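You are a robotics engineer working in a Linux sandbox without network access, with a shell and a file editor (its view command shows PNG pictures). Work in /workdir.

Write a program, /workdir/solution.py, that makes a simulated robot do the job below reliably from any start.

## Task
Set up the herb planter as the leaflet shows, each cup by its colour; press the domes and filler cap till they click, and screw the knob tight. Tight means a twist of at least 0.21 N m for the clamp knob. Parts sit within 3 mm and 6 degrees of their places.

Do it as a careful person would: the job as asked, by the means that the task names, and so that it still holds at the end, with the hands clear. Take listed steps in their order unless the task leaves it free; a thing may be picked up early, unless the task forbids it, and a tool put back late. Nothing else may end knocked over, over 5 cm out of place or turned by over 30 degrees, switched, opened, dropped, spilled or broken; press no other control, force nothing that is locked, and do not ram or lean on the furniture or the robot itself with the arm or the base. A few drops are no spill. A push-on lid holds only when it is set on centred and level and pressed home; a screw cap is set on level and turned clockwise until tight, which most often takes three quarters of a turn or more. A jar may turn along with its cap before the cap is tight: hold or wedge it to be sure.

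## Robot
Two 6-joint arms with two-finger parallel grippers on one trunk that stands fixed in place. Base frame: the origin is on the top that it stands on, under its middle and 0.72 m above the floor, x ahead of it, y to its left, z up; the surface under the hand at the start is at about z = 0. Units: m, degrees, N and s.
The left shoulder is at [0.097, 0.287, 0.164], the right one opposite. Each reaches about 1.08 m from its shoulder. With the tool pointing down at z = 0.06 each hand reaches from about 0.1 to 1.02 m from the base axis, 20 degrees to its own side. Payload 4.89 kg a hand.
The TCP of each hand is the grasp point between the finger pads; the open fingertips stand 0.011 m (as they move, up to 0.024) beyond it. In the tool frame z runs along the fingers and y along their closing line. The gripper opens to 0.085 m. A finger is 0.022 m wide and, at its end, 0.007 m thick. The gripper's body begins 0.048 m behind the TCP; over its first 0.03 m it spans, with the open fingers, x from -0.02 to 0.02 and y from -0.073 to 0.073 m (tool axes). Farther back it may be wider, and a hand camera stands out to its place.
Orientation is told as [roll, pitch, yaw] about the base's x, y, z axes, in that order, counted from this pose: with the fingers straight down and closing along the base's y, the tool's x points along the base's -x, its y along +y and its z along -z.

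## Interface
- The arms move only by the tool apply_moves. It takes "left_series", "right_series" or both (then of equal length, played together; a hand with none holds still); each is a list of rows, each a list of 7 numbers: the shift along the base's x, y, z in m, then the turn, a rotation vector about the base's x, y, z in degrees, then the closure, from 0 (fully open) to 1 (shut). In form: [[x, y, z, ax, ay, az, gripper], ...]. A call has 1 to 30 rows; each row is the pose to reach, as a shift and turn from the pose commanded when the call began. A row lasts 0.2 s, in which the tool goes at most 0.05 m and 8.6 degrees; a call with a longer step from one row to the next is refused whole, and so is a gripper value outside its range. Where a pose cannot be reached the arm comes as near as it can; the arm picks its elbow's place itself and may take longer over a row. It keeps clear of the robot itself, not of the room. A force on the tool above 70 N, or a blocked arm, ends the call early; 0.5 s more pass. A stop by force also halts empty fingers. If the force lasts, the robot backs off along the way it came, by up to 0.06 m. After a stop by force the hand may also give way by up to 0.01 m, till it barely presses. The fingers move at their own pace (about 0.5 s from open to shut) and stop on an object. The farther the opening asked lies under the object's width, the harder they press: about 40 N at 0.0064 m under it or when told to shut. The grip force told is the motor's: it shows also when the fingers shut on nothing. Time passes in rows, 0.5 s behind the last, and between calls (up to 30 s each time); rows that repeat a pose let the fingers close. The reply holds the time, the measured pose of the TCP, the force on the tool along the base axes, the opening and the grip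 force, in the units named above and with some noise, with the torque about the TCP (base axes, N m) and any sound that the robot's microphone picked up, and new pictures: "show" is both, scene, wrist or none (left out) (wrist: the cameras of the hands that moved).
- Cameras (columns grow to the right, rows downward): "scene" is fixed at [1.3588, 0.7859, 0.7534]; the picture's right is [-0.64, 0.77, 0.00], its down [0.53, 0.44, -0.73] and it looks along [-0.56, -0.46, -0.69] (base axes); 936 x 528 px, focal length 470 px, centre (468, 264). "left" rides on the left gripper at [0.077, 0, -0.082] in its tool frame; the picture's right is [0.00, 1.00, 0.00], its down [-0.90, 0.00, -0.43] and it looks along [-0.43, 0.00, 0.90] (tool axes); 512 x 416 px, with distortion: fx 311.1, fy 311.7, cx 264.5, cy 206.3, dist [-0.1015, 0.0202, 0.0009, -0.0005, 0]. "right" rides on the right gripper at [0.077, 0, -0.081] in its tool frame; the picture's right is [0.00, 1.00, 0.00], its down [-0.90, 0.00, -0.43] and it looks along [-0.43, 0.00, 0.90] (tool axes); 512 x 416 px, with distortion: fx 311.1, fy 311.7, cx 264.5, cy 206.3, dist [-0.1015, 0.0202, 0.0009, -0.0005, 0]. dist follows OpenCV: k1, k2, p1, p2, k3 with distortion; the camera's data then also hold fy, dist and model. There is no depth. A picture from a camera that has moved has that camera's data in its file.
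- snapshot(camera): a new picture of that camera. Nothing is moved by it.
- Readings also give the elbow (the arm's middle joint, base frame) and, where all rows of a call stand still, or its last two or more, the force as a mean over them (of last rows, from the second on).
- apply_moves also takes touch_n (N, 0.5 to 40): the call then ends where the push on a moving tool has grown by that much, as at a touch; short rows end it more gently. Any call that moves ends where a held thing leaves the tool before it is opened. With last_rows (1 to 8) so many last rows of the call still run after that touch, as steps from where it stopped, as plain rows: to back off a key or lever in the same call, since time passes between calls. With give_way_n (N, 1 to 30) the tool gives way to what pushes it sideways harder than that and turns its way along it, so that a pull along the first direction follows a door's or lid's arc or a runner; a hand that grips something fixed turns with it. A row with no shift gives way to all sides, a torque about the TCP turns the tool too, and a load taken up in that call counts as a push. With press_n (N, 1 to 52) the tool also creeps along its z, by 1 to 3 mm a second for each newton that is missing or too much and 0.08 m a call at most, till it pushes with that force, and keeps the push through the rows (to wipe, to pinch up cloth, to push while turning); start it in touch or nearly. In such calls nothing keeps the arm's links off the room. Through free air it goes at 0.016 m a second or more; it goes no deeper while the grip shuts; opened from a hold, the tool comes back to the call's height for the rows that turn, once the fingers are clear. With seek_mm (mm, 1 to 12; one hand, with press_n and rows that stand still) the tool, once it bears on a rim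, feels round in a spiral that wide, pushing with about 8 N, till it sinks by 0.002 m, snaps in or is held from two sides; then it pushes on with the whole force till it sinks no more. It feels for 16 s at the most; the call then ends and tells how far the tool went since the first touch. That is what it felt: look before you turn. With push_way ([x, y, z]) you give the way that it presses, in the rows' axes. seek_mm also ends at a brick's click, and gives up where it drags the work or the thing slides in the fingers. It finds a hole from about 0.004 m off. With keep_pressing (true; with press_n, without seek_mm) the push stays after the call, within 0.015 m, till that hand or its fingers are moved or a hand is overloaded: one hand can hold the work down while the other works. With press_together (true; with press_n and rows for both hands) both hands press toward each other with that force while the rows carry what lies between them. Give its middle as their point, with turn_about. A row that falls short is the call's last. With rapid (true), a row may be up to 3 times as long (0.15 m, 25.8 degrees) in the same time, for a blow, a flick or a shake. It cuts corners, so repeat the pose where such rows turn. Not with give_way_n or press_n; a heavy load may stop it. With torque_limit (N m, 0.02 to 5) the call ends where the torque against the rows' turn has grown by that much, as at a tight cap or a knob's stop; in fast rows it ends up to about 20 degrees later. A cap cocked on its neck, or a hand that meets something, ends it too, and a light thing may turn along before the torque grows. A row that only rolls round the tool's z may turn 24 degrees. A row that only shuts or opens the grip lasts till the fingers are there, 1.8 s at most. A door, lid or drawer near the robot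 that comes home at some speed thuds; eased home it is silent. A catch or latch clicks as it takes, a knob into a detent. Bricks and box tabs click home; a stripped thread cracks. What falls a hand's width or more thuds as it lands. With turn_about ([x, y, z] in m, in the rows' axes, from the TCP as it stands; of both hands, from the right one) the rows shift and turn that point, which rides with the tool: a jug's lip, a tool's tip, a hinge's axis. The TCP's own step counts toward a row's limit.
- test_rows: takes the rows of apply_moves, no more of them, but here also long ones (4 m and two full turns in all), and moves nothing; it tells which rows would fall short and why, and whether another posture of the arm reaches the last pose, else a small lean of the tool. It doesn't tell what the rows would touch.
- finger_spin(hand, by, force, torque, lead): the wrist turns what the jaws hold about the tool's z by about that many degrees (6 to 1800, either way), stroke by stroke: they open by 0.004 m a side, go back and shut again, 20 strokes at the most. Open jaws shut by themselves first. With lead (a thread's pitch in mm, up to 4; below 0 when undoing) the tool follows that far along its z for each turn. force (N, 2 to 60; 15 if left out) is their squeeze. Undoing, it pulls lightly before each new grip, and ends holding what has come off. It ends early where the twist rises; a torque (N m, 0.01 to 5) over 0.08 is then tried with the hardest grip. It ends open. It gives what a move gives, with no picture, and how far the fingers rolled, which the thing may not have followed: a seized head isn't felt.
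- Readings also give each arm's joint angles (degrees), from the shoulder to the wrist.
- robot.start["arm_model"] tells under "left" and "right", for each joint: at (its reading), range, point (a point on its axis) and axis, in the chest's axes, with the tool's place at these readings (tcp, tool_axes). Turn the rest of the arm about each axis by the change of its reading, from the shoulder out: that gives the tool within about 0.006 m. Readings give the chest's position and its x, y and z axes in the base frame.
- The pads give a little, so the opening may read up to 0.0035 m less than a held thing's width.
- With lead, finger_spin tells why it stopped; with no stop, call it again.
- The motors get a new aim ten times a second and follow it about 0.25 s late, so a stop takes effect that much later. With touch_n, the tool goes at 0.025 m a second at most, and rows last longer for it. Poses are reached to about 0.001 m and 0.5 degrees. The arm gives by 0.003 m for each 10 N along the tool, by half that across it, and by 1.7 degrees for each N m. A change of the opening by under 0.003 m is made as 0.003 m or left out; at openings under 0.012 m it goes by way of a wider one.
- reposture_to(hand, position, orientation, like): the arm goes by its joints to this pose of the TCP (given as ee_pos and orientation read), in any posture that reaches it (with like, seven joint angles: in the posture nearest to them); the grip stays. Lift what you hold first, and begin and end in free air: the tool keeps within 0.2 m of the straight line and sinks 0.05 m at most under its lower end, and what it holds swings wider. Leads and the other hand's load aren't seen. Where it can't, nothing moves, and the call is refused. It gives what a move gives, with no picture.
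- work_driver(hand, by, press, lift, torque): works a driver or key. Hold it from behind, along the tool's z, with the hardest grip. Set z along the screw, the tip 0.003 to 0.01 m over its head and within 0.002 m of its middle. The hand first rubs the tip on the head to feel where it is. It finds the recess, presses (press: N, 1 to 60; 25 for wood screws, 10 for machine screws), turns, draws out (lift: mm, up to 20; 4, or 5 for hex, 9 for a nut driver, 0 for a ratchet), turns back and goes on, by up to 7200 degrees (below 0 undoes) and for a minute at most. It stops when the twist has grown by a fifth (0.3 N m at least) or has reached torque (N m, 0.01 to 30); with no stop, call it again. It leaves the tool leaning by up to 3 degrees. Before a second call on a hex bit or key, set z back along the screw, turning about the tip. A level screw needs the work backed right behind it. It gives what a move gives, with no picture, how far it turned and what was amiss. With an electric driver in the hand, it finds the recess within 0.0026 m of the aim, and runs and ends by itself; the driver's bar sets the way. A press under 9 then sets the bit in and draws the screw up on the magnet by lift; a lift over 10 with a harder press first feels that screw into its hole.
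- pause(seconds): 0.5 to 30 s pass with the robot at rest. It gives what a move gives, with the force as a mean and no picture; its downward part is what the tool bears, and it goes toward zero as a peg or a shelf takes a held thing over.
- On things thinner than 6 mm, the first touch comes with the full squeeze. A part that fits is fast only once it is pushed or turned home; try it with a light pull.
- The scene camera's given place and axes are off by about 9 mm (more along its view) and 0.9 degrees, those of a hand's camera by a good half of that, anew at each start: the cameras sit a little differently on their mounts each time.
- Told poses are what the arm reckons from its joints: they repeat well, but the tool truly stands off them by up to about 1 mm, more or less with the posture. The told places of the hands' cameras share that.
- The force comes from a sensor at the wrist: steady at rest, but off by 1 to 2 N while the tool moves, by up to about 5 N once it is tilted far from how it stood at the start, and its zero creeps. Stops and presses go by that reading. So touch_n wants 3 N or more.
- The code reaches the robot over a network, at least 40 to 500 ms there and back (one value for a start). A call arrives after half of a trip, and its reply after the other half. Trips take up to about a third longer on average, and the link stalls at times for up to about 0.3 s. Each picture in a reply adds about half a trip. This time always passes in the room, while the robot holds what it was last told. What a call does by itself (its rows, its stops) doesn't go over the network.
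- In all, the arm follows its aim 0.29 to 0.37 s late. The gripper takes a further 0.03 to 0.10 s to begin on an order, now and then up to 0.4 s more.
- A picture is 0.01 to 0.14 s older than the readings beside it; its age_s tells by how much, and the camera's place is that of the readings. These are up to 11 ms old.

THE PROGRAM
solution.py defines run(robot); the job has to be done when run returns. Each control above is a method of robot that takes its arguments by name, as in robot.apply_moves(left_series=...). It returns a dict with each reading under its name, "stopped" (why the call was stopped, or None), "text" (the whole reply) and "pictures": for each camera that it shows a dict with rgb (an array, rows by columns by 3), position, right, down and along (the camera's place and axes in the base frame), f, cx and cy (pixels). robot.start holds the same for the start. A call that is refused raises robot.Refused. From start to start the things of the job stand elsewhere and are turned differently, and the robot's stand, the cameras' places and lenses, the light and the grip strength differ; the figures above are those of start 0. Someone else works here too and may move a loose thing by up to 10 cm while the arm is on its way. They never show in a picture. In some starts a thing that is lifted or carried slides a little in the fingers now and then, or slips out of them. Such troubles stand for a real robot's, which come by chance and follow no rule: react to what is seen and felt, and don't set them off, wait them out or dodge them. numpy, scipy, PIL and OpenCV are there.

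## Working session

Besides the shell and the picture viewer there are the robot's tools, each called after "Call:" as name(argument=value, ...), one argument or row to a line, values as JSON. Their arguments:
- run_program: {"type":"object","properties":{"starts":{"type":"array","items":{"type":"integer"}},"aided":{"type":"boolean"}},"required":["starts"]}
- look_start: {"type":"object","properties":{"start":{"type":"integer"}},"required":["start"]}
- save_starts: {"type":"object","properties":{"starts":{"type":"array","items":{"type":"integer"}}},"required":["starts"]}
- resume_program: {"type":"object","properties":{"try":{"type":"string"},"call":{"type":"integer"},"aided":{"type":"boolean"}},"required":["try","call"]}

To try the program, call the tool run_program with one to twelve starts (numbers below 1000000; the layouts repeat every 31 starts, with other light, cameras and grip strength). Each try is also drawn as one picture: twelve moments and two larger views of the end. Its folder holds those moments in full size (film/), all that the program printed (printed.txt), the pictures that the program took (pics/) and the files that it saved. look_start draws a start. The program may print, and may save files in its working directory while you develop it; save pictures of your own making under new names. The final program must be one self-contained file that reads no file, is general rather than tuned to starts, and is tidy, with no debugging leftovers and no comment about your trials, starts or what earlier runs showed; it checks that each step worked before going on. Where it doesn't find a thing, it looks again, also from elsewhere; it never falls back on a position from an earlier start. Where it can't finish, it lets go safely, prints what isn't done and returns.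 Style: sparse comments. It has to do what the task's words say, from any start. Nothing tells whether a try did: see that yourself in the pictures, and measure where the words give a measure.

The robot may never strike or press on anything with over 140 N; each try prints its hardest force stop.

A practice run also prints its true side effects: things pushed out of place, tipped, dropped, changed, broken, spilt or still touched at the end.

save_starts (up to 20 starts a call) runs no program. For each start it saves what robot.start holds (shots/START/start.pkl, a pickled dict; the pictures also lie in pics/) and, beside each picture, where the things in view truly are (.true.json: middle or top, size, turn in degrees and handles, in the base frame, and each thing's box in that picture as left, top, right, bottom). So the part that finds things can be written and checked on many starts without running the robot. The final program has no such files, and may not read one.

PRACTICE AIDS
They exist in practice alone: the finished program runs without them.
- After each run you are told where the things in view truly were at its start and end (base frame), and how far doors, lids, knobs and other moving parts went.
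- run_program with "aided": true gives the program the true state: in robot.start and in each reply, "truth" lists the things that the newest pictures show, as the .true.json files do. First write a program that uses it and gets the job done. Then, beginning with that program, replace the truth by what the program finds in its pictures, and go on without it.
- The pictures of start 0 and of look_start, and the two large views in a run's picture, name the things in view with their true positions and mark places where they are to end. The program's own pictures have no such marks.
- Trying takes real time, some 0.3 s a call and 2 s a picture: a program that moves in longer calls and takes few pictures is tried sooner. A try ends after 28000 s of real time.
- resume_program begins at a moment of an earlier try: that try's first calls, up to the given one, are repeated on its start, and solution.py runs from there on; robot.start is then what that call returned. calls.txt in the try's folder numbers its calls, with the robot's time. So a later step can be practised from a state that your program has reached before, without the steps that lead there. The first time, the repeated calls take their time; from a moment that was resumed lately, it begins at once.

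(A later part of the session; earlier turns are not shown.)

```bash
cd /workdir && cat src/d_fit.py src/e_arm.py src/f_see.py
```

```text
# ---------------------------------------------------------------- fitting shapes to pictures

def match_edges(view, shape, pose, reach, tint=None, blockers=()):
    """Looks across each seen edge of the shape for the picture's edge, up to `reach` pixels off."""
    eye = view.pose.p
    index, outline = shape.visible(pose.local(eye))
    points = pose(shape.points[index])
    uv = view.project(points)
    keep = view.shows(points)
    for other, place in blockers:
        keep &= ~other.crossings(place.local(points), place.local(eye))[0]
    index, outline, points, uv = index[keep], outline[keep], points[keep], uv[keep]
    if not len(index):
        return None
    along = view.project(points + shape.tangents[index] @ pose.R.T * MM) - uv
    normal = along[:, ::-1] * [1, -1] / (np.linalg.norm(along, axis=1, keepdims=True) + 1e-9)
    outward = view.project(points + (shape.first + shape.second)[index] @ pose.R.T * MM) - uv
    normal *= np.where(np.sum(normal * outward, 1) < 0, -1, 1)[:, None]
    steps = np.arange(-reach - 2.5, reach + 2.6, 0.5)
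    line = uv[:, None] + steps[None, :, None] * normal[:, None]
    side = normal[:, None, ::-1] * [0.8, -0.8]
    colour = sum(sample(view.smooth, line + k * side) for k in (-1, 0, 1)) / 3
    level = ndimage.uniform_filter1d(colour.mean(2), 15, axis=1)[:, 4:-4]
    strength = np.linalg.norm(colour[:, 6:-2] - colour[:, 2:-6], axis=2) / (level + 40)
    left, mid, right = strength[:, :-2], strength[:, 1:-1], strength[:, 2:]
    worth = mid / (mid + 0.25) * ((mid >= left) & (mid > right) & (mid > 0.05))
    worth *= sample(view.clear, line[:, 5:-5])
    if tint is not None:
        drop = np.maximum(view.excess(tint, line[:, :-10], line[:, 10:]), 0)
        worth *= np.where(outline[:, None], 0.3 + 1.2 * drop, 0.7)
    offsets = steps[5:-5]
    best = np.argmax(worth * np.exp(-(offsets / reach) ** 2), 1)
    pick = np.arange(len(best)), best
    fine = 0.25 * (left - right)[pick] / np.minimum((left - 2 * mid + right)[pick], -1e-6)
    target = uv + normal * (offsets[best] + np.clip(fine, -0.25, 0.25))[:, None]
    return index, target, normal, worth[pick]


def edge_misses(view, shape, pose, match):
    index, target, normal, _ = match
    return np.sum((view.project(pose(shape.points[index])) - target) * normal, 1)


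def solve(misses, weights, slack, pull, scale):
    """Robust Gauss-Newton step; `slack` is each unknown's prior spread about `pull`."""
    base = misses(np.zeros(len(slack)))
    jacobian = np.stack([(misses(d) - base) / 1e-5 for d in np.eye(len(slack)) * 1e-5], 1)
    prior, x = np.diag(1 / slack ** 2), np.zeros(len(slack))
    for _ in range(5):
        w = weights / (1 + ((base + jacobian @ x) / scale) ** 2) ** 2 / scale ** 2 * 0.1
        x = np.linalg.solve(jacobian.T @ (jacobian * w[:, None]) + prior, prior @ pull - jacobian.T @ (w * base))
    return x


def fit(views, shape, start, slack, reaches=(9, 6, 4, 3, 2, 2), tint=None, blockers=(), axes=np.eye(3), pivot=None):
    """Refines a pose; slack gives the play in mm and degrees along and about `axes`.

    Returns the pose and the share of the shape's edges that the pictures confirm."""
    pivot = start(shape.middle) if pivot is None else pivot
    frame = Pose(pivot, axes)
    slack = np.r_[np.array(slack[:3]) * MM, np.radians(slack[3:])] + 1e-7
    inner, x, matches = frame.inv @ start, np.zeros(6), []

    def placed(step):
        return frame.nudged(step) @ inner

    for reach in reaches:
        matches = [(v, match_edges(v, shape, placed(x), reach, tint, blockers)) for v in views]
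        matches = [(v, m) for v, m in matches if m]
        if not matches:
            return start, 0.0

        def misses(d):
            pose = placed(x + d)
            return np.concatenate([edge_misses(v, shape, pose, m) for v, m in matches])

        x = x + solve(misses, np.concatenate([m[3] for _, m in matches]), slack, -x, 0.45 * reach)
    found = np.concatenate([m[3] for _, m in matches])
    good = np.exp(-misses(np.zeros(6)) ** 2 / 1.5) * np.minimum(1, found / 0.2)
    return placed(x), good.sum() / (len(good) + 10)


# ---------------------------------------------------------------- arm and gripper

FULL_OPENING = 0.0853
CAMERA = Pose([0.0772, -0.0008, -0.0818], np.array([[0, 1, 0], [-0.9027, 0, -0.4302], [-0.4302, 0, 0.9027]]).T)


def fingertip(width):
    """How far the fingertips stand beyond the TCP."""
    return np.interp(width, [0.02, 0.034, 0.047, 0.06, 0.072, 0.085], [24, 23.1, 21.5, 19, 15.8, 11.2]) * MM


def fingers(width):
    """What the hand's own camera sees of the gripper."""
    half, tip, solids = width / 2 / MM, fingertip(width) / MM - 1.5, [box(-16, 16, -38, 38, -70, -52)]
    for x, inner, outer, back, front in ((11, 0, 7, 38, 0), (9, 0, 13, 45, 8), (14, 0, 22, 50, 33),
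                                         (16, 0, 32, 75, 46)):
        for low, high in ((half + inner, half + outer), (-half - outer, -half - inner)):
            solids.append(box(-x, x, low, high, tip - back, tip - front))
    return Shape(solids, step=100)


def beads(a, b, radius, count):
    return [(*p, radius) for p in np.linspace(a, b, count)]


def gripper_balls(width):
    half, tip, balls = width / 2 / MM, fingertip(width) / MM, []
    for s in (-1, 1):
        for x in (-7.5, 0, 7.5):
            balls += beads((x, s * (half + 3.5), tip - 3.8), (x, s * (half + 3.5), tip - 31), 3.8, 5)
        balls += beads((0, s * (half + 5), tip - 15), (0, s * (half + 5), tip - 35), 7.5, 3)
        for x in (-9, 9):
            balls += beads((x, s * (half + 8), tip - 46), (x, s * (half + 23), tip - 50), 11, 2)
            balls += beads((x, s * (half / 2 + 38), tip - 70), (x, s * 45, -88), 14, 2)
    balls += beads((0, 0, -86), (0, 0, -150), 39, 3) + [(77, 0, -93, 30), (50, 0, -108, 24)]
    return np.array(balls) * MM


class Kinematics:
    """Closed-form model of one arm; the right arm is the left one mirrored."""

    def __init__(self, start, side):
        model = start["arm_model"][side]
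        points = np.array(model["point"] + [model["tcp"]])[[0, 1, 3, 4, 5, 6, 7]]
        self.sign = 1 if side == "left" else -1
        self.base = points[0] + start["chest position"] if "chest position" in start else points[0] + 0.164 * Z
        self.limits = np.array(model["range"])[[0, 1, 3, 4, 5, 6]] + [[2, -2]]
        self.limits[2, 0] = 12
        self.shoulder, self.upper, self.fore, self.wrist, self.side, self.palm = 0.138, 0.425, 0.392, 0.1, 0.134, 0.242

    def plane(self, swing):
        zero = np.zeros_like(swing)
        return (np.stack([np.cos(swing), np.sin(swing), zero], -1),
                np.stack([-np.sin(swing), np.cos(swing), zero], -1) * self.sign)

    def forward(self, joints):
        """Tool places and axes, and balls that cover the links, for rows of joint angles."""
        q = np.radians(np.atleast_2d(joints))
        ahead, left = self.plane(-self.sign * q[:, 0])

        def leaning(angle):
            return np.sin(angle)[:, None] * ahead + np.cos(angle)[:, None] * Z

        pitch = q[:, 1] + q[:, 2] - q[:, 3] + np.pi / 2
        elbow = self.base + self.upper * leaning(q[:, 1])
        wrist = elbow + self.fore * leaning(q[:, 1] + q[:, 2])
        link, second = leaning(pitch), wrist - self.side * left
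        z = np.sin(q[:, 4:5]) * leaning(pitch + np.pi / 2) - np.cos(q[:, 4:5]) * left
        spin = self.sign * q[:, 5:6]
        x = -np.cos(spin) * link + np.sin(spin) * np.cross(z, link)
        third = second + self.wrist * link
        parts = [(self.base - self.shoulder * left, elbow - self.shoulder * left, 0.055, 11),
                 (elbow - 0.15 * left, elbow - 0.02 * left, 0.062, 4), (elbow, wrist, 0.045, 11),
                 (wrist + 0.015 * left, second, 0.044, 4), (second - 0.015 * link, third, 0.044, 3),
                 (third - 0.02 * z, third + 0.08 * z, 0.044, 3)]
        centres = np.concatenate([np.linspace(a, b, n, axis=1) for a, b, _, n in parts], 1)
        radii = np.concatenate([np.full(n, r) for _, _, r, n in parts])
        return third + self.palm * z, np.stack([x, np.cross(z, x), z], -1), centres, radii

    def inverse(self, p, R):
        """Joint angles for rows of tool places and axes; NaN where they are out of reach."""
        p, R = np.reshape(p, (-1, 3)), np.reshape(R, (-1, 3, 3))
        z = R[:, :, 2]
        third = p - self.palm * z - self.base
        with np.errstate(invalid="ignore"):
            swing = np.arctan2(third[:, 1], third[:, 0]) + self.sign * np.arcsin(self.side / spread(third, 0))
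            ahead, left = self.plane(swing)
            link = np.cross(z, left) * self.sign
            link /= np.linalg.norm(link, axis=1, keepdims=True)
            wrist = third - self.wrist * link
            out, up = np.sum(wrist * ahead, 1), wrist[:, 2]
            bend = np.arccos((out ** 2 + up ** 2 - self.upper ** 2 - self.fore ** 2) / (2 * self.upper * self.fore))
            lift = np.arctan2(out, up) - np.arctan2(self.fore * np.sin(bend), self.upper + self.fore * np.cos(bend))
            pitch = np.arctan2(np.sum(link * ahead, 1), link[:, 2])
            spin = np.arctan2(np.sum(R[:, :, 0] * np.cross(z, link), 1), -np.sum(R[:, :, 0] * link, 1))
            q = np.degrees(np.stack([-self.sign * swing, lift, bend, lift + bend - pitch + np.pi / 2,
                                     np.arccos(-np.sum(z * left, 1)), self.sign * spin], 1))
        q[:, 3] = (q[:, 3] + 76) % 360 - 76
        good = ((q >= self.limits[:, 0]) & (q <= self.limits[:, 1])).all(1) & (np.abs(q[:, 4] - 90) < 70)
        q[~good] = np.nan
        return q


class Hand:
    def __init__(self, robot, side):
        self.robot, self.side, self.reading, self.closure = robot, side, robot.start, 0.0
        self.arm = Kinematics(robot.start, side)

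    def read(self, name):
        return np.array(self.reading[f"{self.side}_{name}"], float)

    @property
    def pose(self):
        return Pose(self.read("ee_pos"),
                    Rotation.from_euler("xyz", self.read("orientation"), degrees=True).as_matrix() @ DOWN)

    @property
    def joints(self):
        return self.read("joint angles")[[0, 1, 3, 4, 5, 6]]

    @property
    def width(self):
        return float(self.read("gripper_width"))

    @property
    def aperture(self):
        return (1 - self.closure) * FULL_OPENING

    @property
    def said(self):
        """The lines of the last reply that aren't readings."""
        return " ".join(line for line in self.reading["text"].splitlines()
                        if not line.startswith(("left", "right", "chest", "time_s")))

    def call(self, control, **options):
        self.reading = getattr(self.robot, control)(**options)
        return self.reading

    def follow(self, poses, **options):
        """Plays a list of closely spaced poses; returns why it was stopped, if it was."""
        origin, poses = self.pose, list(poses)
        while poses:
            rows = []
            while poses and len(rows) < 30:
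                last = poses.pop(0)
                rows.append([*map(float, last.p - origin.p), *map(float, turn_of(last.R @ origin.R.T)), self.closure])
                if np.linalg.norm(rows[-1][3:6]) > 165:
                    break
            if self.call("apply_moves", **{f"{self.side}_series": rows}, show="none", **options)["stopped"]:
                return self.reading["stopped"]
            origin = last
        return None

    def aim_at(self, width):
        """Sets the opening that the fingers take with the next move."""
        self.closure = float(np.clip(1 - width / FULL_OPENING, 0, 1))

    def open_to(self, width):
        self.aim_at(width)
        self.call("apply_moves", **{f"{self.side}_series": [[0.0] * 6 + [self.closure]]}, show="none")


def between(a, b, step=0.04):
    count = max(np.linalg.norm(b.p - a.p) / step, np.linalg.norm(turn_of(b.R @ a.R.T)) / 8, 1)
    return [a.toward(b, t) for t in np.linspace(0, 1, int(np.ceil(count)) + 1)[1:]]


# ---------------------------------------------------------------- camera calibration

def landmarks(view, sift):
    grey = cv2.cvtColor(view.rgb.astype(np.uint8), cv2.COLOR_RGB2GRAY)
    keys, codes = sift.detectAndCompute(grey, cv2.erode((view.clear * 255).astype(np.uint8), np.ones((13, 13))))
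    if len(keys) < 2:
        return None
    return view.rays([k.pt for k in keys]) @ view.pose.R, codes


def calibrate(views):
    """The camera's true seat on the hand: the one under which rays to the same landmark meet."""
    sift = cv2.SIFT_create(700, 3, 0.012, 10, 1.6, True)
    seen = [(v.told, *m) for v in views for m in [landmarks(v, sift)] if m]
    pairs = [(i, j, seen[i][1][m.queryIdx], seen[j][1][m.trainIdx])
             for i in range(len(seen)) for j in range(i) if 0.03 < spread(seen[i][0].p, seen[j][0].p) < 0.5
             for m, n in cv2.BFMatcher().knnMatch(seen[i][2], seen[j][2], k=2) if m.distance < 0.72 * n.distance]
    first, second, ray_a, ray_b = map(np.array, zip(*pairs))

    def misses(x):
        cameras = [told.nudged(x) for told, _, _ in seen]
        p, R = np.array([c.p for c in cameras]), np.array([c.R for c in cameras])
        a, b = np.einsum("nij,nj->ni", R[first], ray_a), np.einsum("nij,nj->ni", R[second], ray_b)
        across_a, across_b = np.cross(p[first] - p[second], a), np.cross(p[first] - p[second], b)
        return views[0].focal[0] * np.sum(across_a * b, 1) / np.sqrt(np.sum(across_a ** 2 + across_b ** 2, 1))

    x, slack = np.zeros(6), np.r_[[6 * MM] * 3, np.radians([0.7] * 3)]
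    for scale in (6, 4, 2.5, 1.5, 1, 0.7, 0.5):
        x = x + solve(lambda d: misses(x + d), np.ones(len(first)), slack, -x, scale)
    return Pose().nudged(x)


def table_grey(views):
    pixels = np.vstack([v.smooth[v.clear > 0][::23] for v in views]) + 4
    features = np.c_[np.log(pixels[:, [0, 2]] / pixels[:, 1:2]), np.log(pixels[:, 1])]
    mode = np.array([-0.04, -0.03, 4.7])
    for width in (0.15, 0.1, 0.07, 0.05, 0.04, 0.04):
        weights = np.exp(-0.5 * np.sum(((features - mode) / [width, width, 6 * width]) ** 2, 1))
        mode = weights @ features / weights.sum()
    return np.exp([mode[0], 0, mode[1]] + mode[2])
```

```bash
cd /workdir && cat src/g_find.py
```

```text
# ---------------------------------------------------------------- finding things

class Thing:
    def __init__(self, kind, pose, score=0.0):
        self.kind, self.shape, self.name, self.pose, self.score = kind, kind.shape, kind.name, pose, score
        self.home, self.failures, self.missed = False, 0, []

    @property
    def middle(self):
        return self.pose(self.shape.middle)


def evidence(views, tint, points):
    """The mean, over the pictures that show them, of a colour at these points."""
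    total, count = np.zeros((2,) + points.shape[:-1])
    for view in views:
        uv = view.project(points)
        seen = sample(view.clear, uv)
        total += sample(view.tint(tint), uv) * seen
        count += seen
    return total / 255 / (count + 0.3)


def grid(centre, half, cell):
    steps = np.arange(-round(half / cell), round(half / cell) + 1) * cell
    return np.stack(np.meshgrid(centre[0] + steps, centre[1] + steps, indexing="ij"), -1)


def with_height(xy, z):
    return np.concatenate([xy, np.broadcast_to(z, xy.shape[:-1])[..., None]], -1)


def contrast(views, kind, pose, blockers):
    """How much more of its colour lies just inside a thing's outline than outside."""
    gains = []
    for view in views:
        eye, shape = view.pose.p, kind.shape
        index, outline = shape.visible(pose.local(eye))
        index = index[outline]
        points = pose(shape.points[index])
        uv = view.project(points)
        along = view.project(points + shape.tangents[index] @ pose.R.T * MM) - uv
        out = along[:, ::-1] * [1, -1] / (np.linalg.norm(along, axis=1, keepdims=True) + 1e-9)
        bulge = view.project(points + (shape.first + shape.second)[index] @ pose.R.T * MM) - uv
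        width = max(2.5, 0.0024 * view.focal[0] / np.linalg.norm(eye - pose(shape.middle)))
        out *= np.where(np.sum(out * bulge, 1) < 0, -width, width)[:, None]
        keep = view.shows(points) & (sample(view.clear, uv + out) > 0)
        for other, place in blockers:
            keep &= ~other.crossings(place.local(points), place.local(eye))[0]
        gains += list(view.excess(kind.edge_tint, uv - out, uv + out)[keep])
    return np.sum(gains) / (len(gains) + 5)


def deck_way_round(views, pose):
    """Of the deck's two ways round, the one whose filler hole lies where the pictures show no white."""
    poses = [pose, pose @ Pose(R=about_z(180))]
    whites = [np.concatenate([sample(v.tint("white"), v.project(hole))[v.shows(hole)] for v in views])
              for hole in (p(circle(5, 4, *FILLER_HOLE, n=8)) for p in poses)]
    return poses[int(min(map(len, whites)) > 0 and whites[1].mean() < whites[0].mean() - 50)]


class World:
    """What is known of the things on the table."""

    def __init__(self, base):
        self.things, self.base, self.edges = [], base, None
        self.centre, self.reach = base[:2] + [0.5, -0.04], 0.72

    def map_table(self, views):
        xy = grid(self.centre, self.reach + 0.15, 0.01)
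        labels, _ = ndimage.label(ndimage.binary_opening(evidence(views, "table", with_height(xy, 0)) > 0.6,
                                                         np.ones((3, 3))))
        self.edges = ConvexHull(xy[(np.bincount(labels.ravel()) > 20)[labels] & (labels > 0)]).equations

    def inset(self, xy):
        """How far points lie inside the table's edge."""
        return -(xy[..., :2] @ self.edges[:, :2].T + self.edges[:, 2]).max(-1)

    def all(self, name):
        return [thing for thing in self.things if thing.name == name]

    def one(self, name):
        return next(iter(self.all(name)), None)

    def ground(self, xy, under=1.0, skip=()):
        """The height of the surface that a loose thing would lie on."""
        z = np.zeros(np.shape(xy)[:-1])
        for thing in self.things:
            top = thing.pose.p[2] + {"tray": 0.008, "stand": 0.008, "deck": 0.004, "tank": 0.004}.get(thing.name, 9)
            if top < under and thing not in skip:
                low, high = np.vstack(thing.shape.solids[0]).min(0), np.vstack(thing.shape.solids[0]).max(0)
                local = thing.pose.local(with_height(np.asarray(xy), top))
                z = np.where(((local > low) & (local < high))[..., :2].all(-1), np.maximum(z, top), z)
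        return z

    def resting(self, kind, pose, skip):
        """The poses that a thing may settle in about a given one, also across the edge of a board."""
        middle = pose(kind.shape.middle)
        R = kind.nearest_rest(pose)[1]
        if kind.level:
            return [kind.lying(R, *middle[:2], kind.floor)]
        flat = kind.lying(R, *middle[:2], 0)
        points, middle, under = flat(kind.shape.points), flat(kind.shape.centre), middle[2] + 0.01
        points = points[points[:, 2] < 0.012]
        rises = self.ground(points[:, :2], under, skip) - points[:, 2]
        if np.ptp(rises + points[:, 2]) < MM:
            return [flat.shifted(rises.max() * Z)]
        poses = []
        for offset in (0 * X, X, Y, -X, -Y):
            plane = linprog([*(0.002 + kind.shape.size / 25) * offset[:2], 1], -with_height(points[:, :2] - middle[:2], 1), -rises,
                            bounds=[(-0.45, 0.45)] * 2 + [(-1, 1)]).x
            leaning = Pose(middle, align(Z, [-plane[0], -plane[1], 1])) @ Pose(-middle) @ flat
            corners = leaning(kind.shape.points)
            if all(apart(kind, leaning, other)[1] > 3 for other in poses):
                poses.append(leaning.shifted((self.ground(corners[:, :2], under, skip) - corners[:, 2]).max() * Z))
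        return poses

    def unlikeliness(self, kind, pose, skip):
        """A penalty for a pose that floats, is sunk into the ground or leans on nothing."""
        points = pose(kind.shape.points[::3])
        heights = points[:, 2] - self.ground(points[:, :2], pose(kind.shape.middle)[2] + 0.01, skip)
        gaps = np.min([t.kind.body.distance(t.pose.local(points)) for t in self.things if t not in skip]
                      + [points[:, 2] + 1], 0)
        loose = min(heights.min(), max(gaps.min(), 0)) if heights.min() > 0 else -np.percentile(heights, 3)
        leaning = all(angle_between(pose.axis, rest.axis) > 7 for rest in self.resting(kind, pose, skip))
        return 0.03 * np.clip(loose / MM - 1.5, 0, 8) + 0.15 * (leaning and gaps[heights > 0.005].min(initial=1) > 0.003)

    def blockers(self, point, radius, views, skip=()):
        """Things that may hide some of a ball from these pictures."""
        found = []
        for thing in self.things:
            if thing in skip or thing.name == "stand" and thing.shape.distance(thing.pose.local(point)) < 0:
                continue
            lines = np.vstack([np.linspace(point, view.pose.p, 40) for view in views])
            if thing.kind.body.distance(thing.pose.local(lines)).min() < radius:
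                found.append((thing.kind.body, thing.pose))
        return found

    def best_views(self, views, kind, pose, skip=(), most=5):
        """The nearest pictures that show a thing well."""
        points = pose(kind.shape.probes(2 * MM, 30)[0])
        ranked = []
        for view in views:
            seen = view.shows(points)
            if seen.mean() > 0.25:
                for shape, place in self.blockers(pose(kind.shape.middle), kind.shape.radius, [view], skip):
                    seen &= ~shape.crossings(place.local(points), place.local(view.pose.p))[0]
                if seen.mean() > 0.25:
                    ranked.append((seen.mean() / np.linalg.norm(view.pose.p - points.mean(0)), len(ranked), view))
        return [view for *_, view in sorted(ranked, reverse=True)[:most]]

    def refine(self, kind, pose, views, skip=(), play=5.0, reaches=(6, 4, 3, 2, 2)):
        """Fits a thing as it rests flat and, if that explains the pictures clearly worse, leaning on something."""
        views = self.best_views(views, kind, pose, skip)
        if not views:
            return Thing(kind, pose)
        middle = pose(kind.shape.middle)
        blockers = self.blockers(middle, kind.shape.radius, views, skip)

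        def fitted(start, slack, handicap):
            result, score = fit(views, kind.shape, start, slack, reaches, kind.edge_tint, blockers)
            if kind.edge_tint:
                score = np.sqrt(score * max(contrast(views, kind, result, blockers), 0.02))
            if kind is KINDS["deck"]:
                result = deck_way_round(views, result)
            return Thing(kind, result, score - handicap - kind.doubt * (kind.nearest_rest(result)[0] > 0))

        rests = self.resting(kind, pose, skip)
        spin = 0 if kind.period == 0 and abs(kind.nearest_rest(pose)[1][2, 2]) > 0.99 else 2 * play
        sway = [2 * (angle_between(rest.axis, kind.nearest_rest(rest)[1][:, 2]) > 1) for rest in rests]
        best = max((fitted(rest, [play, play, 0.4, s, s, spin], 0) for rest, s in zip(rests, sway)), key=lambda t: t.score)
        if kind.level:
            best.pose.p[2] = rests[0].p[2]
        if kind.level or best.score > 0.85:
            return best
        leaning = all(np.linalg.norm(r.p - pose.p) > 0.002 or angle_between(r.axis, pose.axis) > 3 for r in rests)
        free = fitted(pose if leaning else best.pose, [play, play, play, 9, 9, spin], 0.05)
        free.score -= self.unlikeliness(kind, free.pose, skip)
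        return max(best, free, key=lambda thing: thing.score)

    def spots(self, kind, views, centre, reach, most, skip):
        """Places where the pictures agree on a patch of the thing's colour and size."""
        shape = kind.shape
        cell = np.clip(shape.size / 16, 4 * MM, 16 * MM)
        xy = grid(centre, reach, cell)
        low = kind.lying(kind.rests[0], 0, 0, 0)(shape.middle)[2]
        points = with_height(xy, kind.floor + low if kind.level else self.ground(xy, skip=skip) + min(low, 0.02))
        patch = evidence(views, kind.tint, points)
        blur = max(np.ptp(shape.corners, axis=0)[:2].min() / 4 / cell, 0.8)
        patch = ndimage.gaussian_filter(patch, blur) - 0.8 * ndimage.gaussian_filter(patch, 3 * blur)
        peaks = (patch == ndimage.maximum_filter(patch, int(2.5 * blur) * 2 + 1)) & (patch > 0.03)
        peaks &= (self.inset(xy) > -0.03) & (spread(xy, self.base[:2]) > 0.2) & (spread(xy, 0) > 0.1) & (xy[..., 0] > 0)
        return points[peaks][np.argsort(-patch[peaks])][:most]

    def guesses(self, kind, views, spot, rests, skip):
        """The resting poses near a spot that best match where the pictures show the thing's colour."""
        shape = kind.shape
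        cell = np.clip(shape.size / 22, 2.5 * MM, 12 * MM)
        half = 8 * cell + shape.radius + 3 * cell
        ground = kind.floor if kind.level else float(self.ground(spot[:2], skip=skip))
        levels = ground + np.arange(0, np.ptp(shape.corners[:, 2]) + (0 if kind.level else 0.03), cell) + cell / 2
        xy = grid(spot, half, cell)
        near = [v for v in views if v.shows(spot + shape.corners[::7] - shape.middle).any()]
        volume = evidence(near, kind.tint, np.stack([with_height(xy, z) for z in levels], 2))
        corner = np.r_[xy[0, 0], levels[0]]
        shifts = with_height(grid((0, 0), 8, 1), 0).reshape(-1, 3).astype(int)
        found = []
        for k, rest in enumerate(rests):
            period = kind.period if abs(rest[2, 2]) > 0.99 else 360
            for yaw in np.arange(0, max(period, 1), 7.5 if shape.size > 0.1 else 15):
                pose = kind.lying(about_z(yaw) @ rest, *spot[:2], ground)
                means = []
                for probes in shape.probes(cell):
                    index = np.round((pose(probes) - corner) / cell).astype(int)
                    index[:, 2] = np.clip(index[:, 2], 0, len(levels) - 1)
                    means.append(volume[tuple(np.moveaxis(index + shifts[:, None], -1, 0))].mean(1))
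                score = means[0] - 0.8 * means[1]
                found.append((score.max(), k, pose.shifted(shifts[score.argmax()] * cell)))
        distinct = []
        for score, k, pose in sorted(found, key=lambda f: -f[0]):
            rivals = [other for _, rest, other in distinct if rest == k]
            if len(rivals) < (2 if len(rests) > 1 else 3) and all(apart(kind, pose, o)[1] > 40 for o in rivals):
                distinct.append((score, k, pose))
        return [(score, pose) for score, _, pose in distinct if not self.taken(kind, pose, skip)]

    def taken(self, kind, pose, skip=()):
        """Whether a known thing already fills this place."""
        points = pose(kind.shape.probes(3 * MM, 40)[0])
        return any(np.mean(thing.kind.body.distance(thing.pose.local(points)) < 0.001) > 0.45 for thing in self.things
                   if thing not in skip and (kind.level or thing.kind.tint != "wood"))

    def examine(self, kind, views, spot, guesses, skip):
        """The best fit among first guesses; where that is poor, among leaning and shifted ones too."""
        large = kind.shape.size > 0.1

        def best(poses, *others):
            reaches = (14, 9, 6, 4, 3, 2) if large else (6, 4, 3, 2)
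            fits = [self.refine(kind, pose, views, skip, 10 if large else 5, reaches) for pose in poses]
            return max(fits + list(others), key=lambda t: t.score)

        thing = best([pose for score, pose in guesses if score > 0.55 * guesses[0][0]])
        if thing.score < 0.6 and guesses[0][0] > 0.15:
            if large:
                poses = [thing.pose @ Pose(kind.shape.size / 8 * d) for d in (0 * X, X, -X, Y, -Y)]
                poses.append(thing.pose @ Pose(2 * kind.shape.solids[0][0].mean(0) * [1, 1, 0], about_z(180)))
            else:
                leans = [turn([0, tilt, 0]) for tilt in (18, 45, 135)]
                poses = [thing.pose] + [pose for _, pose in self.guesses(kind, views, spot, leans, skip)[:3]]
            thing = best(poses, thing)
        return thing

    def search(self, kind, views, centre, reach, count=1, skip=()):
        """The best matches for a kind of thing among those not yet known."""
        options = [(spot, self.guesses(kind, views, spot, kind.rests, skip))
                   for spot in self.spots(kind, views, centre, reach, count + 5, skip)]
        options = sorted([o for o in options if o[1]], key=lambda o: -o[1][0][0])
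        found = []
        for spot, guesses in options:
            sure = sum(thing.score > 0.55 for thing in found) >= count
            if guesses[0][0] < (0.7 * options[count - 1][1][0][0] if sure else 0.08):
                break
            if any(t.score > 0.55 and spread(t.middle, guesses[0][1](kind.shape.middle)) < 0.015 for t in found):
                continue
            thing = self.examine(kind, views, spot, guesses, skip)
            twins = [t for t in found if spread(t.middle, thing.middle) < 0.015 + kind.shape.size / 10]
            if not self.taken(kind, thing.pose, skip) and all(t.score < thing.score for t in twins):
                found = [t for t in found if t not in twins] + [thing]
        return sorted([t for t in found if t.score > 0.25], key=lambda thing: -thing.score)[:count]

    def well_seen(self, thing, views):
        return max(view.shows(thing.pose(thing.shape.outline)).mean() for view in views) > 0.6

    def planter(self):
        return [thing for thing in self.things if thing.home or thing.name == "tank"]

    def anchor(self):
        """The part by which the planter is followed."""
        return next((thing for thing in self.things if thing.kind is SEATED_DECK), self.one("tank"))

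    def put(self, thing, pose):
        """Gives a thing a new pose; the tank and the parts in it move as one."""
        motion = pose @ thing.pose.inv
        for other in self.planter() if thing in self.planter() else [thing]:
            other.pose = motion @ other.pose

    def track(self, thing, views):
        """Finds a thing again, where it was or, in the newest picture, nearby."""
        found = self.refine(thing.kind, thing.pose, views, [thing], reaches=(9, 6, 4, 3, 2, 2))
        if found.score < 0.5:
            skip = self.planter() if thing in self.planter() else [thing]
            others = self.search(thing.kind, views if thing.kind.level else views[-1:], thing.middle, 0.15, 1, skip)
            note("track", thing.name, f"{found.score:.2f}", [((t.middle - thing.middle) / MM, round(t.pose.tilt), round(float(t.score), 2)) for t in others])  # dev
            found = next((t for t in others if t.score > max(found.score + 0.1, 0.38)), found)
        if found.score < 0.25:
            return False
        if thing.kind is SEATED_DECK and abs(wrap(found.pose.yaw - thing.pose.yaw)) > 90:
            found.pose = found.pose @ Pose(R=about_z(180))
        self.put(thing, found.pose)
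        thing.score = found.score
        return True

    def refit(self, thing, views, slack, reaches=(6, 4, 3, 2, 2), pivot=None):
        """Fits a part of the planter about its known pose; returns the pose and how well the pictures confirm it."""
        blockers = self.blockers(thing.middle, thing.shape.radius, views, [thing])
        return fit(views, thing.shape, thing.pose, slack, reaches, thing.kind.edge_tint, blockers, pivot=pivot)

    def fix_host(self, host, views):
        """Refits the planter, and then the part of it that takes the next one; tells whether it is there."""
        for part in dict.fromkeys([self.anchor(), self.one("tank")]):
            pose, score = self.refit(part, views, [1.5, 1.5, 0.6, 0, 0, 1], (9, 6, 4, 3, 2, 2))
            note("anchor", part.name, (pose.p - part.pose.p) / MM, f"{wrap(pose.yaw - part.pose.yaw):.2f} {score:.2f}")  # dev
            if score > 0.35:
                self.put(part, Pose([*pose.p[:2], part.pose.p[2]], pose.R))
                break
        if host.name in ("tank", "deck"):
            return score > 0.35
        slack = [0.4, 0.4, 0.2, 1, 1, 2] if host.name == "post" else [0.7, 0.7, 0.1, 0, 0, 0]
        pose, own = self.refit(host, views, slack, (7, 5, 3, 2, 2), host.pose([0, 0, 0.03]))
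        note("host", host.name, (pose([0, 0, host.shape.size]) - host.pose([0, 0, host.shape.size])) / MM, f"{wrap(pose.yaw - host.pose.yaw):.2f} {own:.2f}")  # dev
        if own > 0.35:
            host.pose = pose
        return score > 0.35 or own > 0.5

    def post_in_holder(self, views):
        """The post, if the pictures show its edges over the stand's holder; that also tells the stand's way round."""
        options = []
        for stand in self.all("stand"):
            for quarter in range(4):
                start = stand.pose @ Pose(R=about_z(90 * quarter))
                board = self.examine(stand.kind, views, start.p, [(1, start)], [stand]).pose
                start = board @ at(*POST_HOLDER)
                pose, edges = fit(self.best_views(views, KINDS["post"], start, [stand]), POST, start,
                                  [2, 2, 0.4, 1.5, 1.5, 3], (6, 4, 3, 2), blockers=[(STAND, board)], pivot=start.p)
                options.append((edges, quarter, pose, board))
                if edges > 0.5:
                    break
            edges, _, pose, board = max(options)
            if edges > 0.3:
                stand.pose = board
                return [Thing(KINDS["post"], pose, edges)]
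        return []

    def complete(self, views, names):
        """Looks through the pictures for the things of these kinds that aren't known yet."""
        for kind in (KINDS[name] for name in names):
            missing = kind.count - len(self.all(kind.name))
            if missing:
                self.things += (kind.name == "post" and self.post_in_holder(views)
                                or self.search(kind, views, self.centre, self.reach, missing))
            if kind.name == "leaflet":
                for view in views:
                    self.hide_leaflet(view)

    def hide_leaflet(self, view):
        for leaflet in self.all("leaflet"):
            face = leaflet.pose(np.mgrid[-0.211:0.2111:12j, 0:1:9j].reshape(2, -1).T @ [X, [0, 0.14, 0.2675]])
            face = face[view.pose.local(face)[:, 2] > 0.04]
            if len(face) > 2:
                mask = np.zeros_like(view.clear)
                view.cover(cv2.fillConvexPoly(mask, cv2.convexHull(np.int32(view.project(face))), 1), 0)

    def height_error(self, views):
        """How much too high the pictures put the large things that stand on the table."""
        errors = [fit(self.best_views(views, t.kind, t.pose, [t]), t.shape, t.pose, [4, 4, 6, 0, 0, 2],
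                      (6, 4, 3, 2, 2), t.kind.tint)[0].p[2] for t in self.all("tank") + self.all("tray")]
        return np.mean(errors or [0])


def apart(kind, a, b):
    """Distance and angle between two poses of a thing, as far as its symmetry lets one tell."""
    middle = kind.shape.middle
    if kind.period == 0:
        return np.linalg.norm(a(middle) - b(middle)), angle_between(a.axis, b.axis)
    angles = [np.linalg.norm(turn_of(a.R.T @ b.R @ about_z(spin))) for spin in range(0, 360, kind.period)]
    return np.linalg.norm(a(middle) - b(middle)), min(angles)
```

```bash
cd /workdir && cat src/h_plan.py
```

```text
# ---------------------------------------------------------------- planning

HOVER, LIFT, FAR = 0.08, 0.045, 0.05
PILLARS = Shape([lathe((70, 0), (70, 900), x=0, y=0)], step=900)


class Seat:
    """Where a part belongs, in the frame of the thing that takes it (lengths in mm).

    depth: how far it goes in; pitch: the most that the tool may lean on it; drop: how early it may be let go;
    push: the force that clicks it home; peek: from where over the rim it is aimed."""

    def __init__(self, part, host, place, depth, pitch=0, drop=0, push=0, peek=(0, 0, 25)):
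        self.part, self.host, self.place, self.pitch, self.push = part, host, place, pitch, push
        self.depth, self.drop, self.peek = depth * MM, drop * MM, np.array(peek) * MM


class Grip:
    """A tool pose on a thing, with the thing's width there and the opening to come with."""

    def __init__(self, tool, point, width, opening, direct, cost):
        self.tool, self.point, self.width, self.opening = tool, point, width, opening
        self.direct, self.cost = direct, cost


def holds(kind):
    """Ways to hold a thing, in its own frame: places, axes, grip points, widths and how poor each is."""
    rows = []
    for number, (point, width, bite, line) in enumerate(kind.grips):
        lines = circle(1000, 0, n=48) if line is None else np.array([line, -line])
        pitches = np.arange(-180, 180, 7.5)
        y = np.repeat(lines, len(pitches), 0)
        z = turn(y * np.tile(pitches, len(lines))[:, None]) @ (X if y[0, 2] else -Z)
        x, ones = np.cross(y, z), np.ones(len(y))
        for slide, depth, cost in ((0, bite, 0), (0, 3.5, 5), (5, 4, 8), (-5, 4, 8), (7, 2.5, 25), (-7, 2.5, 25)):
            p = (point + slide * x + depth * z) * MM - fingertip(width * MM) * z
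            rows.append((p, np.stack([x, y, z], -1), np.outer(ones, point) * MM, ones * width * MM,
                         ones * (cost + 40 * (number > 0 and not kind.period))))
    return [np.concatenate(column) for column in zip(*rows)]


def stack(poses):
    return np.array([pose.p for pose in poses]), np.array([pose.R for pose in poses])


def degrees_of(cosine):
    return np.degrees(np.arccos(np.clip(cosine, -1, 1)))


class Planner:
    def __init__(self, world, arm):
        self.world, self.arm = world, arm
        self.own_base = Shape([lathe((85, 0), (85, 240), x=arm.base[0] / MM, y=arm.base[1] / MM)], step=900)

    def gaps(self, centres, radii, skip=(), extra=()):
        """For each row of balls, the least gap to the table and the things, up to FAR."""
        radii = np.broadcast_to(radii, centres.shape[:-1])
        gap = np.minimum(centres[..., 2] - radii, FAR)
        bodies = [(t.kind.body, t.pose) for t in self.world.things if t not in skip]
        for body, pose in bodies + [(shape, Pose()) for shape in extra]:
            local = pose.local(centres)
            outside = np.maximum(np.abs(local - body.middle) - np.ptp(body.corners, axis=0) / 2, 0)
            bound = np.sqrt(np.sum(outside ** 2, -1)) - radii
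            near = bound < gap
            if near.any():
                gap[near] = np.minimum(gap[near], np.maximum(bound[near], body.distance(local[near]) - radii[near]))
        return gap.min(-1)

    def room(self, p, R, width, skip=(), held=None):
        """The gap that arm, gripper and load keep in each of these tool poses; -1 where it is out of reach."""
        p, R = np.reshape(p, (-1, 3)), np.reshape(R, (-1, 3, 3))
        joints = self.arm.inverse(p, R)
        room, good = np.full(len(p), -1.0), np.flatnonzero(~np.isnan(joints[:, 0]))
        balls = gripper_balls(width)
        if held:
            thing, hold = held
            skip = [*skip, thing]
            balls = np.vstack([balls, np.c_[hold(thing.shape.outline), np.zeros(len(thing.shape.outline))]])
        for rows in np.array_split(good, len(good) // 250 + 1) if len(good) else ():
            centres = np.einsum("nij,mj->nmi", R[rows], balls[:, :3]) + p[rows, None]
            _, _, links, radii = self.arm.forward(joints[rows])
            room[rows] = np.minimum(self.gaps(centres, balls[:, 3], skip, (PILLARS, self.own_base)),
                                    self.gaps(links, radii + 0.004, [held[0]] if held else ()))
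        return room

    def room_along(self, p, R, ways, width, skip=()):
        """The least gap over shifted copies of tool poses."""
        return np.min([self.room(p + way, R, width, skip) for way in ways], 0)

    def goal(self, seat):
        """The pose of a part on its seat, also while what takes it isn't in place yet."""
        host = self.world.one(seat.host)
        if host.home or host.name == "tank":
            return host.pose @ seat.place
        return self.goal(next(other for other in SEATS if other.part == host.name)) @ seat.place

    def placing(self, thing, hold, width, seat, near, margin=0.001):
        """The best tool pose that puts a held thing on its seat, if there is one."""
        goal = self.goal(seat)
        p, R = stack([goal @ Pose(R=spin) @ hold.inv for spin in thing.kind.spins])
        ways = [Z * (seat.drop + rise) for rise in (0.003, seat.depth, seat.depth + HOVER)]
        room = self.room_along(p, R, ways, width + 0.01, [thing])
        twist = self.arm.inverse(p, R)[:, 5]
        cost = np.abs(twist - near[5]) / 20 + np.abs(twist) / 40 - np.minimum(room, 0.012) / MM
        best = np.argmin(np.where(room > margin, cost, np.inf))
        return Pose(p[best], R[best]) if room[best] > margin else None

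    def can_do(self, thing, seat):
        """Whether the thing can be picked up, and its seat be reached with the plainest hold."""
        point, width, bite, line = thing.kind.grips[0]
        hold = Pose(np.array(point) * MM + (fingertip(width * MM) - bite * MM) * Z, about_z(90) @ DOWN).inv
        near = np.zeros(6)
        return self.placing(thing, hold, width * MM, seat, near) is not None and self.grip(thing, seat, near) is not None

    def grip(self, thing, seat, near):
        """The best way to pick a thing up for its seat, from a hand that stands at the joint angles `near`."""
        pose = thing.kind.plain(thing.pose)
        p, R, points, widths, cost = holds(thing.kind)
        pitch = degrees_of(-R[:, 2, 2])
        p, R = pose(p), pose.R @ R
        tilt, roll = degrees_of(-R[:, 2, 2]), np.abs(90 - degrees_of(R[:, 2, 1]))
        joints = self.arm.inverse(p, R)
        stages = (pitch > seat.pitch + 1).astype(int) + (pitch > 61) + (pitch > 136)
        cost = (cost + 100 * stages + 0.3 * tilt + np.maximum(tilt - 45, 0) + 0.8 * roll + 0.5 * pitch
                + np.abs(joints[:, 5] - near[5]) / 15 + np.maximum(np.abs(joints[:, 5]) - 150, 0) / 3
                + np.maximum(30 - joints[:, 2], 0))
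        for missed in thing.missed:
            cost += 15 * ((np.abs(R[:, :, 1] @ missed[:, 1]) > 0.9) & (R[:, :, 2] @ missed[:, 2] > 0.95))
        order = np.flatnonzero((tilt < 76) & ~np.isnan(cost))
        order = order[np.argsort(cost[order])]
        best = (np.inf, None)
        for batch in np.array_split(order, len(order) // 80 + 1):
            if not len(batch) or cost[batch[0]] > best[0]:
                break
            options = []
            for width, spare in [(width, spare) for width in np.unique(widths[batch]) for spare in (0.016, 0.008)]:
                rows, room = self.approachable(thing, p, R, batch[widths[batch] == width], width, width + spare)
                costs = cost[rows] + 8 * (spare < 0.01) + 2 * np.maximum(0.008 - room, 0) / MM
                options += zip(costs, rows, [width + spare] * len(rows))
            for total, k, opening in sorted(options):
                if total >= best[0]:
                    break
                tool = Pose(p[k], R[k])
                direct = not stages[k] and self.placing(thing, tool.inv @ pose, widths[k], seat, joints[k]) is not None
                total += 100 * (not stages[k] and not direct)
                if total < best[0]:
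                    best = total, Grip(tool, pose(points[k]), widths[k], opening, direct, total)
        return best[1]

    def approachable(self, thing, p, R, rows, width, opening):
        """Those rows of tool poses that the open hand can come to and the shut hand can lift from."""
        room = np.full(len(rows), FAR)
        for back, rise, size in ((0, 0, width), (0, 0, opening), (0.025, 0, opening), (0.05, 0, opening),
                                 (HOVER, 0, opening), (0, LIFT, width)):
            room = np.minimum(room, self.room(p[rows] - back * R[rows, :, 2] + rise * Z, R[rows], size, [thing]))
            rows, room = rows[room > 0.001], room[room > 0.001]
        balls = gripper_balls(opening)
        centres = thing.pose.local(np.einsum("nij,mj->nmi", R[rows], balls[:, :3]) + p[rows, None])
        keep = (thing.shape.distance(centres) - balls[:, 3]).min(1, initial=1) > 0.001
        return rows[keep], room[keep]

    def resting_places(self, thing, hold, width, here):
        """Tool poses that set a held thing down on free ground, as upright as the grip allows."""
        world, kind = self.world, thing.kind
        xy = grid(world.centre, 0.5, 0.025).reshape(-1, 2)
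        reach, size = spread(xy, self.arm.base[:2]), 0.03 + kind.shape.size / 2
        xy = xy[(world.inset(xy) > size + 0.02) & (reach > 0.42) & (reach < 0.8)]
        ground = world.ground(xy, 0.02, [thing])
        rim = world.ground(xy[:, None] + circle(size / MM, 0, n=8)[:, :2], 0.02, [thing])
        balls = with_height(xy, ground)[:, None] + np.outer([size + 0.001, size + 0.06], Z)
        gaps = self.gaps(balls, np.array([size, size + 0.03]), [thing])
        cost = spread(xy, here.p[:2]) + 2 * np.abs(spread(xy, self.arm.base[:2]) - 0.68)
        cost += 20 * ground
        cost[(gaps < 0) | (rim != ground[:, None]).any(1)] = np.inf
        upright = angle_between(hold.axis, -Z) < 62
        rests = kind.rests[:1] if upright and kind.rests[0][2, 2] > 0.9 else [r for r in kind.rests if abs(r[2, 2]) < 0.5]
        turns = np.array([about_z(yaw) @ rest @ spin for rest in rests or kind.rests for spin in kind.spins
                          for yaw in (range(0, 360, 30) if kind.period or abs(rest[2, 2]) < 0.5 else [0])])
        tools = turns @ hold.R.T
        tilt = degrees_of(-tools[:, 2, 2])
        turns, tilt = turns[tilt < tilt.min() + 8], tilt[tilt < tilt.min() + 8]
        while np.isfinite(cost.min()):
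            k = cost.argmin()
            cost[spread(xy, xy[k]) < 0.04] = np.inf
            p, R = stack([kind.lying(turned, *xy[k], ground[k]) @ hold.inv for turned in turns])
            room = self.room_along(p, R, [0.003 * Z, HOVER * Z, -HOVER * R[:, :, 2]], width + 0.012, [thing])
            outward = turns[:, :2, 2] @ unit(xy[k] - self.arm.base[:2])
            swing = np.abs(self.arm.inverse(p, R)[:, 5] - self.arm.inverse(here.p, here.R)[0, 5])
            poor = np.where(room > 0, tilt + 20 * outward + swing / 15 - np.minimum(room, 0.01) / MM, np.inf)
            if np.isfinite(poor.min()):
                yield Pose(p[poor.argmin()], R[poor.argmin()])

    def resting_place(self, thing, hold, width, here, seat):
        """Of the nearest resting places, one where the thing can be taken best for its seat."""
        kept, options = thing.pose, []
        for tool in itertools.islice(self.resting_places(thing, hold, width, here), 12):
            thing.pose = tool @ hold
            grip = self.grip(thing, seat, self.arm.inverse(tool.p, tool.R)[0])
            options.append((grip.cost + 3 * len(options) if grip else np.inf, len(options), tool))
            if min(options)[0] < 3 * len(options) + (20 if thing.pose.tilt < 30 else 150):
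                break
        thing.pose = kept
        note("resting", [round(float(o[0])) if o[0] < 1e9 else None for o in options])  # dev
        return min(options)[2] if options else None

    def viewpoint(self, point, distance, width, near, eyes=(), held=None):
        """A tool pose near the joint angles `near` from which the camera sees a point from a new side."""
        bearing = heading(point - self.arm.base)
        R = np.array([about_z(bearing) @ turn([0, -lean, 0]) @ about_z(spin) @ DOWN
                      for lean in (0, 15, 30, 45, -15) for spin in range(0, 360, 20)])
        eye = point - distance * R @ CAMERA.axis
        p = eye - R @ CAMERA.p
        room = self.room(p, R, width, held=held)
        cost = np.abs(self.arm.inverse(p, R) - near).max(1) + degrees_of((eye - point)[:, 2] / distance)
        cost += 2 * np.maximum(0.04 - room, 0) / MM
        cost += 300 * (self.gaps(np.linspace(point + 0.16 * (eye - point), eye, 25, axis=1), 0.0) < 0.004)
        for other in eyes:
            cost += 8 * np.maximum(25 - degrees_of((eye - point) @ unit(other - point) / distance), 0)
        best = np.argmin(np.where(room > 0.012, cost, np.inf))
        return Pose(p[best], R[best]) if room[best] > 0.012 else None

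    def leaflet_grips(self):
        """Tool poses that pinch the middle of the leaflet's top edge, in the leaflet's frame."""
        z = unit([0, -140, -267.5])
        p = np.array([0, 141.5, 267.5]) * MM + (0.024 - fingertip(0)) * z
        return [Pose(p, np.c_[x, np.cross(z, x), z]) for x in (X, -X)]

    def leaflet_fits(self, leaflet, pose):
        """Whether the leaflet would stand on the table there, touching nothing."""
        points = pose(LEAFLET.points)
        others = [t for t in self.world.things if t is not leaflet]
        gaps = [t.shape.distance(t.pose.local(points)).min() for t in others]
        gaps += [LEAFLET.distance(pose.local(t.pose(t.shape.outline))).min() for t in others]
        gaps += [shape.distance(points).min() - 0.02 for shape in (PILLARS, self.own_base)]
        return min(gaps) > 0.002 and self.world.inset(pose([0, 0.09, 0])) > 0

    def path(self, start, goal, width, held=None):
        """Poses from start to goal: the joints' own way, each pose raised as far as the things need."""
        ends = self.arm.inverse(*stack([start, goal]))
        if np.isnan(ends).any():
            return None
        p, R, _, _ = self.arm.forward(np.linspace(*ends, 60))
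        turns = Rotation.from_matrix(R[1:] @ R[:-1].swapaxes(1, 2)).magnitude()
        way = np.r_[0, np.cumsum(np.maximum(spread(p[1:], p[:-1]) / 0.025, turns / 0.13) + 1e-6)]
        shares = np.interp(np.linspace(0, way[-1], int(way[-1]) + 2), way, np.linspace(0, 1, 60))
        p, R, _, _ = self.arm.forward(ends[0] + np.outer(shares, ends[1] - ends[0]))
        levels = np.unique(np.r_[np.arange(0.06, 0.47, 0.02), start.p[2], goal.p[2]])
        places = with_height(np.repeat(p[:, None, :2], len(levels), 1), levels)
        room = self.room(places, np.repeat(R, len(levels), 0), width, held=held).reshape(len(p), -1)
        toll = 1 + (10 * levels if held else 0) + (np.maximum(FAR * (0.6 if held else 1) - room, 0) / 0.005) ** 2
        toll[room < 0.002] = np.inf
        first, last = np.searchsorted(levels, [start.p[2], goal.p[2]])
        for column, level in ((0, first), (-1, last)):
            if room[column, level] > -1:
                tight = np.isinf(toll[column]) & (room[column] > -1) & (np.abs(levels - levels[level] - 0.02) < 0.021)
                toll[column, tight] = 200
        cells = cheapest(toll, levels, (0, first), (len(p) - 1, last))
        return cells and [Pose(places[cell], R[cell[0]]) for cell in cells[1:-1]] + [goal]


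def cheapest(toll, levels, start, goal):
    """The cheapest way through a table of columns and levels."""
    queue, came = [(0.0, start, None)], {}
    while queue:
        total, cell, before = heapq.heappop(queue)
        if cell in came:
            continue
        came[cell] = before
        if cell == goal:
            cells = [cell]
            while came[cells[-1]]:
                cells.append(came[cells[-1]])
            return cells[::-1]
        for across, up in ((1, 0), (1, 1), (1, -1), (0, 1), (0, -1)):
            column, level = cell[0] + across, cell[1] + up
            if column < len(toll) and 0 <= level < len(levels) and np.isfinite(toll[column, level]):
                length = np.hypot(across, (levels[level] - levels[cell[1]]) / 0.02)
                heapq.heappush(queue, (total + length * toll[column, level], (column, level), cell))
    return None
```

```bash
cd /workdir && ls runs | tail -8 && grep -n -i "leaflet\|make_way\|MISHAP\|stopped \|STEP" runs/012_start0/log.txt | grep -v "stopped touch" | cut -c1-190 | head -80
```

```text
010_start42
011_start13
011_start22
011_start26
012_start0
012_start13
012_start22
012_start26
2:30 54s ==== STEP 0 pump cpu 14
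4:32 71s MISHAP NoWay 
5:33 74s make_way ['orange', 'stick', 'pump', 'dome'] 4 [0.1 0.1 0. ]
6:37 89s track leaflet 0.44 []
7:37 89s leaflet True [ 1.3 -0.2 -0. ] -0.03093470906124196 0.4426238466288097
8:41 102s leaflet grip 0.0026 [-0.1  0.3  0.4] [-0.  -0.1 -0.1]
9:42 106s leaflet carried 0.0026 [ 0.5  0.1 -2.8] [0.1 0.1 0. ]
10:49 116s track leaflet 0.45 [(array([-14. , -19.5,   0. ]), 0, 0.3)]
11:49 116s leaflet True [-1.1  1.   0. ] 0.39269948887955053 0.4453357261848785
32:86 183s ==== STEP 1 deck cpu 26
45:104 216s ==== STEP 2 blue cpu 27
58:123 249s ==== STEP 3 orange cpu 28
87:170 337s ==== STEP 4 yellow cpu 32
100:188 366s ==== STEP 5 purple cpu 33
113:209 402s ==== STEP 6 pellet cpu 35
128:230 438s ==== STEP 7 pellet cpu 36
143:251 473s ==== STEP 8 pellet cpu 37
158:271 506s ==== STEP 9 pellet cpu 38
173:292 540s ==== STEP 10 dome cpu 39
191:310 574s MISHAP Mishap the dome doesn't click
197:313 577s MISHAP Mishap the dome has slid in the fingers
211:324 595s stopped stopped in row 5 (left hand): the force on the tool passed its limit at 72 N (the readings are from after the 
212:324 595s MISHAP Mishap the hand was stopped
234:351 640s ==== STEP 11 dome cpu 42
247:369 676s MISHAP Mishap the dome is gone
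```

```bash
cd /workdir && grep -n -i "leaflet\|make_way\|MISHAP\|stopped " runs/012_start13/log.txt | grep -v "stopped touch" | cut -c1-190 | head -40; ls runs/012_start0
```

```text
166:268 502s MISHAP Mishap the dome doesn't click
173:271 505s MISHAP Mishap the dome has slid in the fingers
190:288 535s MISHAP NoWay 
191:289 538s make_way ['dome', 'dome'] 2 [-0.  0.  0.]
192:289 538s MISHAP2 Mishap the leaflet is out of reach
202:299 562s MISHAP Mishap the dome has swung in the fingers
210:308 578s MISHAP NoWay 
211:309 581s make_way ['dome', 'dome'] 2 [-0.  0.  0.]
212:309 581s MISHAP2 Mishap the leaflet is out of reach
233:331 624s MISHAP NoWay 
234:332 627s make_way ['dome', 'dome'] 2 [-0.  0.  0.]
235:332 627s MISHAP2 Mishap the leaflet is out of reach
237:334 632s MISHAP NoWay 
238:335 635s make_way ['dome', 'dome'] 2 [-0.  0.  0.]
239:335 635s MISHAP2 Mishap the leaflet is out of reach
241:337 641s MISHAP NoWay 
242:338 644s make_way ['dome', 'dome'] 2 [-0.  0.  0.]
243:338 644s MISHAP2 Mishap the leaflet is out of reach
245:340 650s MISHAP NoWay 
246:341 652s make_way ['dome', 'dome'] 2 [-0.  0.  0.]
247:341 652s MISHAP2 Mishap the leaflet is out of reach
249:343 658s MISHAP NoWay 
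250:344 662s make_way ['dome', 'dome'] 2 [-0.  0.  0.]
251:344 662s MISHAP2 Mishap the leaflet is out of reach
253:346 667s MISHAP NoWay 
254:347 670s make_way ['dome', 'dome'] 2 [-0.  0.  0.]
255:347 670s MISHAP2 Mishap the leaflet is out of reach
257:349 676s MISHAP NoWay 
258:350 679s make_way ['dome', 'dome'] 2 [-0.  0.  0.]
259:350 679s MISHAP2 Mishap the leaflet is out of reach
261:352 685s MISHAP NoWay 
262:353 688s make_way ['dome', 'dome'] 2 [-0.  0.  0.]
263:353 688s MISHAP2 Mishap the leaflet is out of reach
265:355 693s MISHAP NoWay 
266:356 696s make_way ['dome', 'dome'] 2 [-0.  0.  0.]
267:356 696s MISHAP2 Mishap the leaflet is out of reach
269:358 702s MISHAP NoWay 
270:359 706s make_way ['dome', 'dome'] 2 [-0.  0.  0.]
271:359 706s MISHAP2 Mishap the leaflet is out of reach
calls.txt
film
film.png
log.txt
looks
pics
printed.txt
solution.py
state0.pkl
state1.pkl
state10.pkl
state11.pkl
state2.pkl
state3.pkl
state4.pkl
state5.pkl
state6.pkl
state7.pkl
state8.pkl
state9.pkl
```

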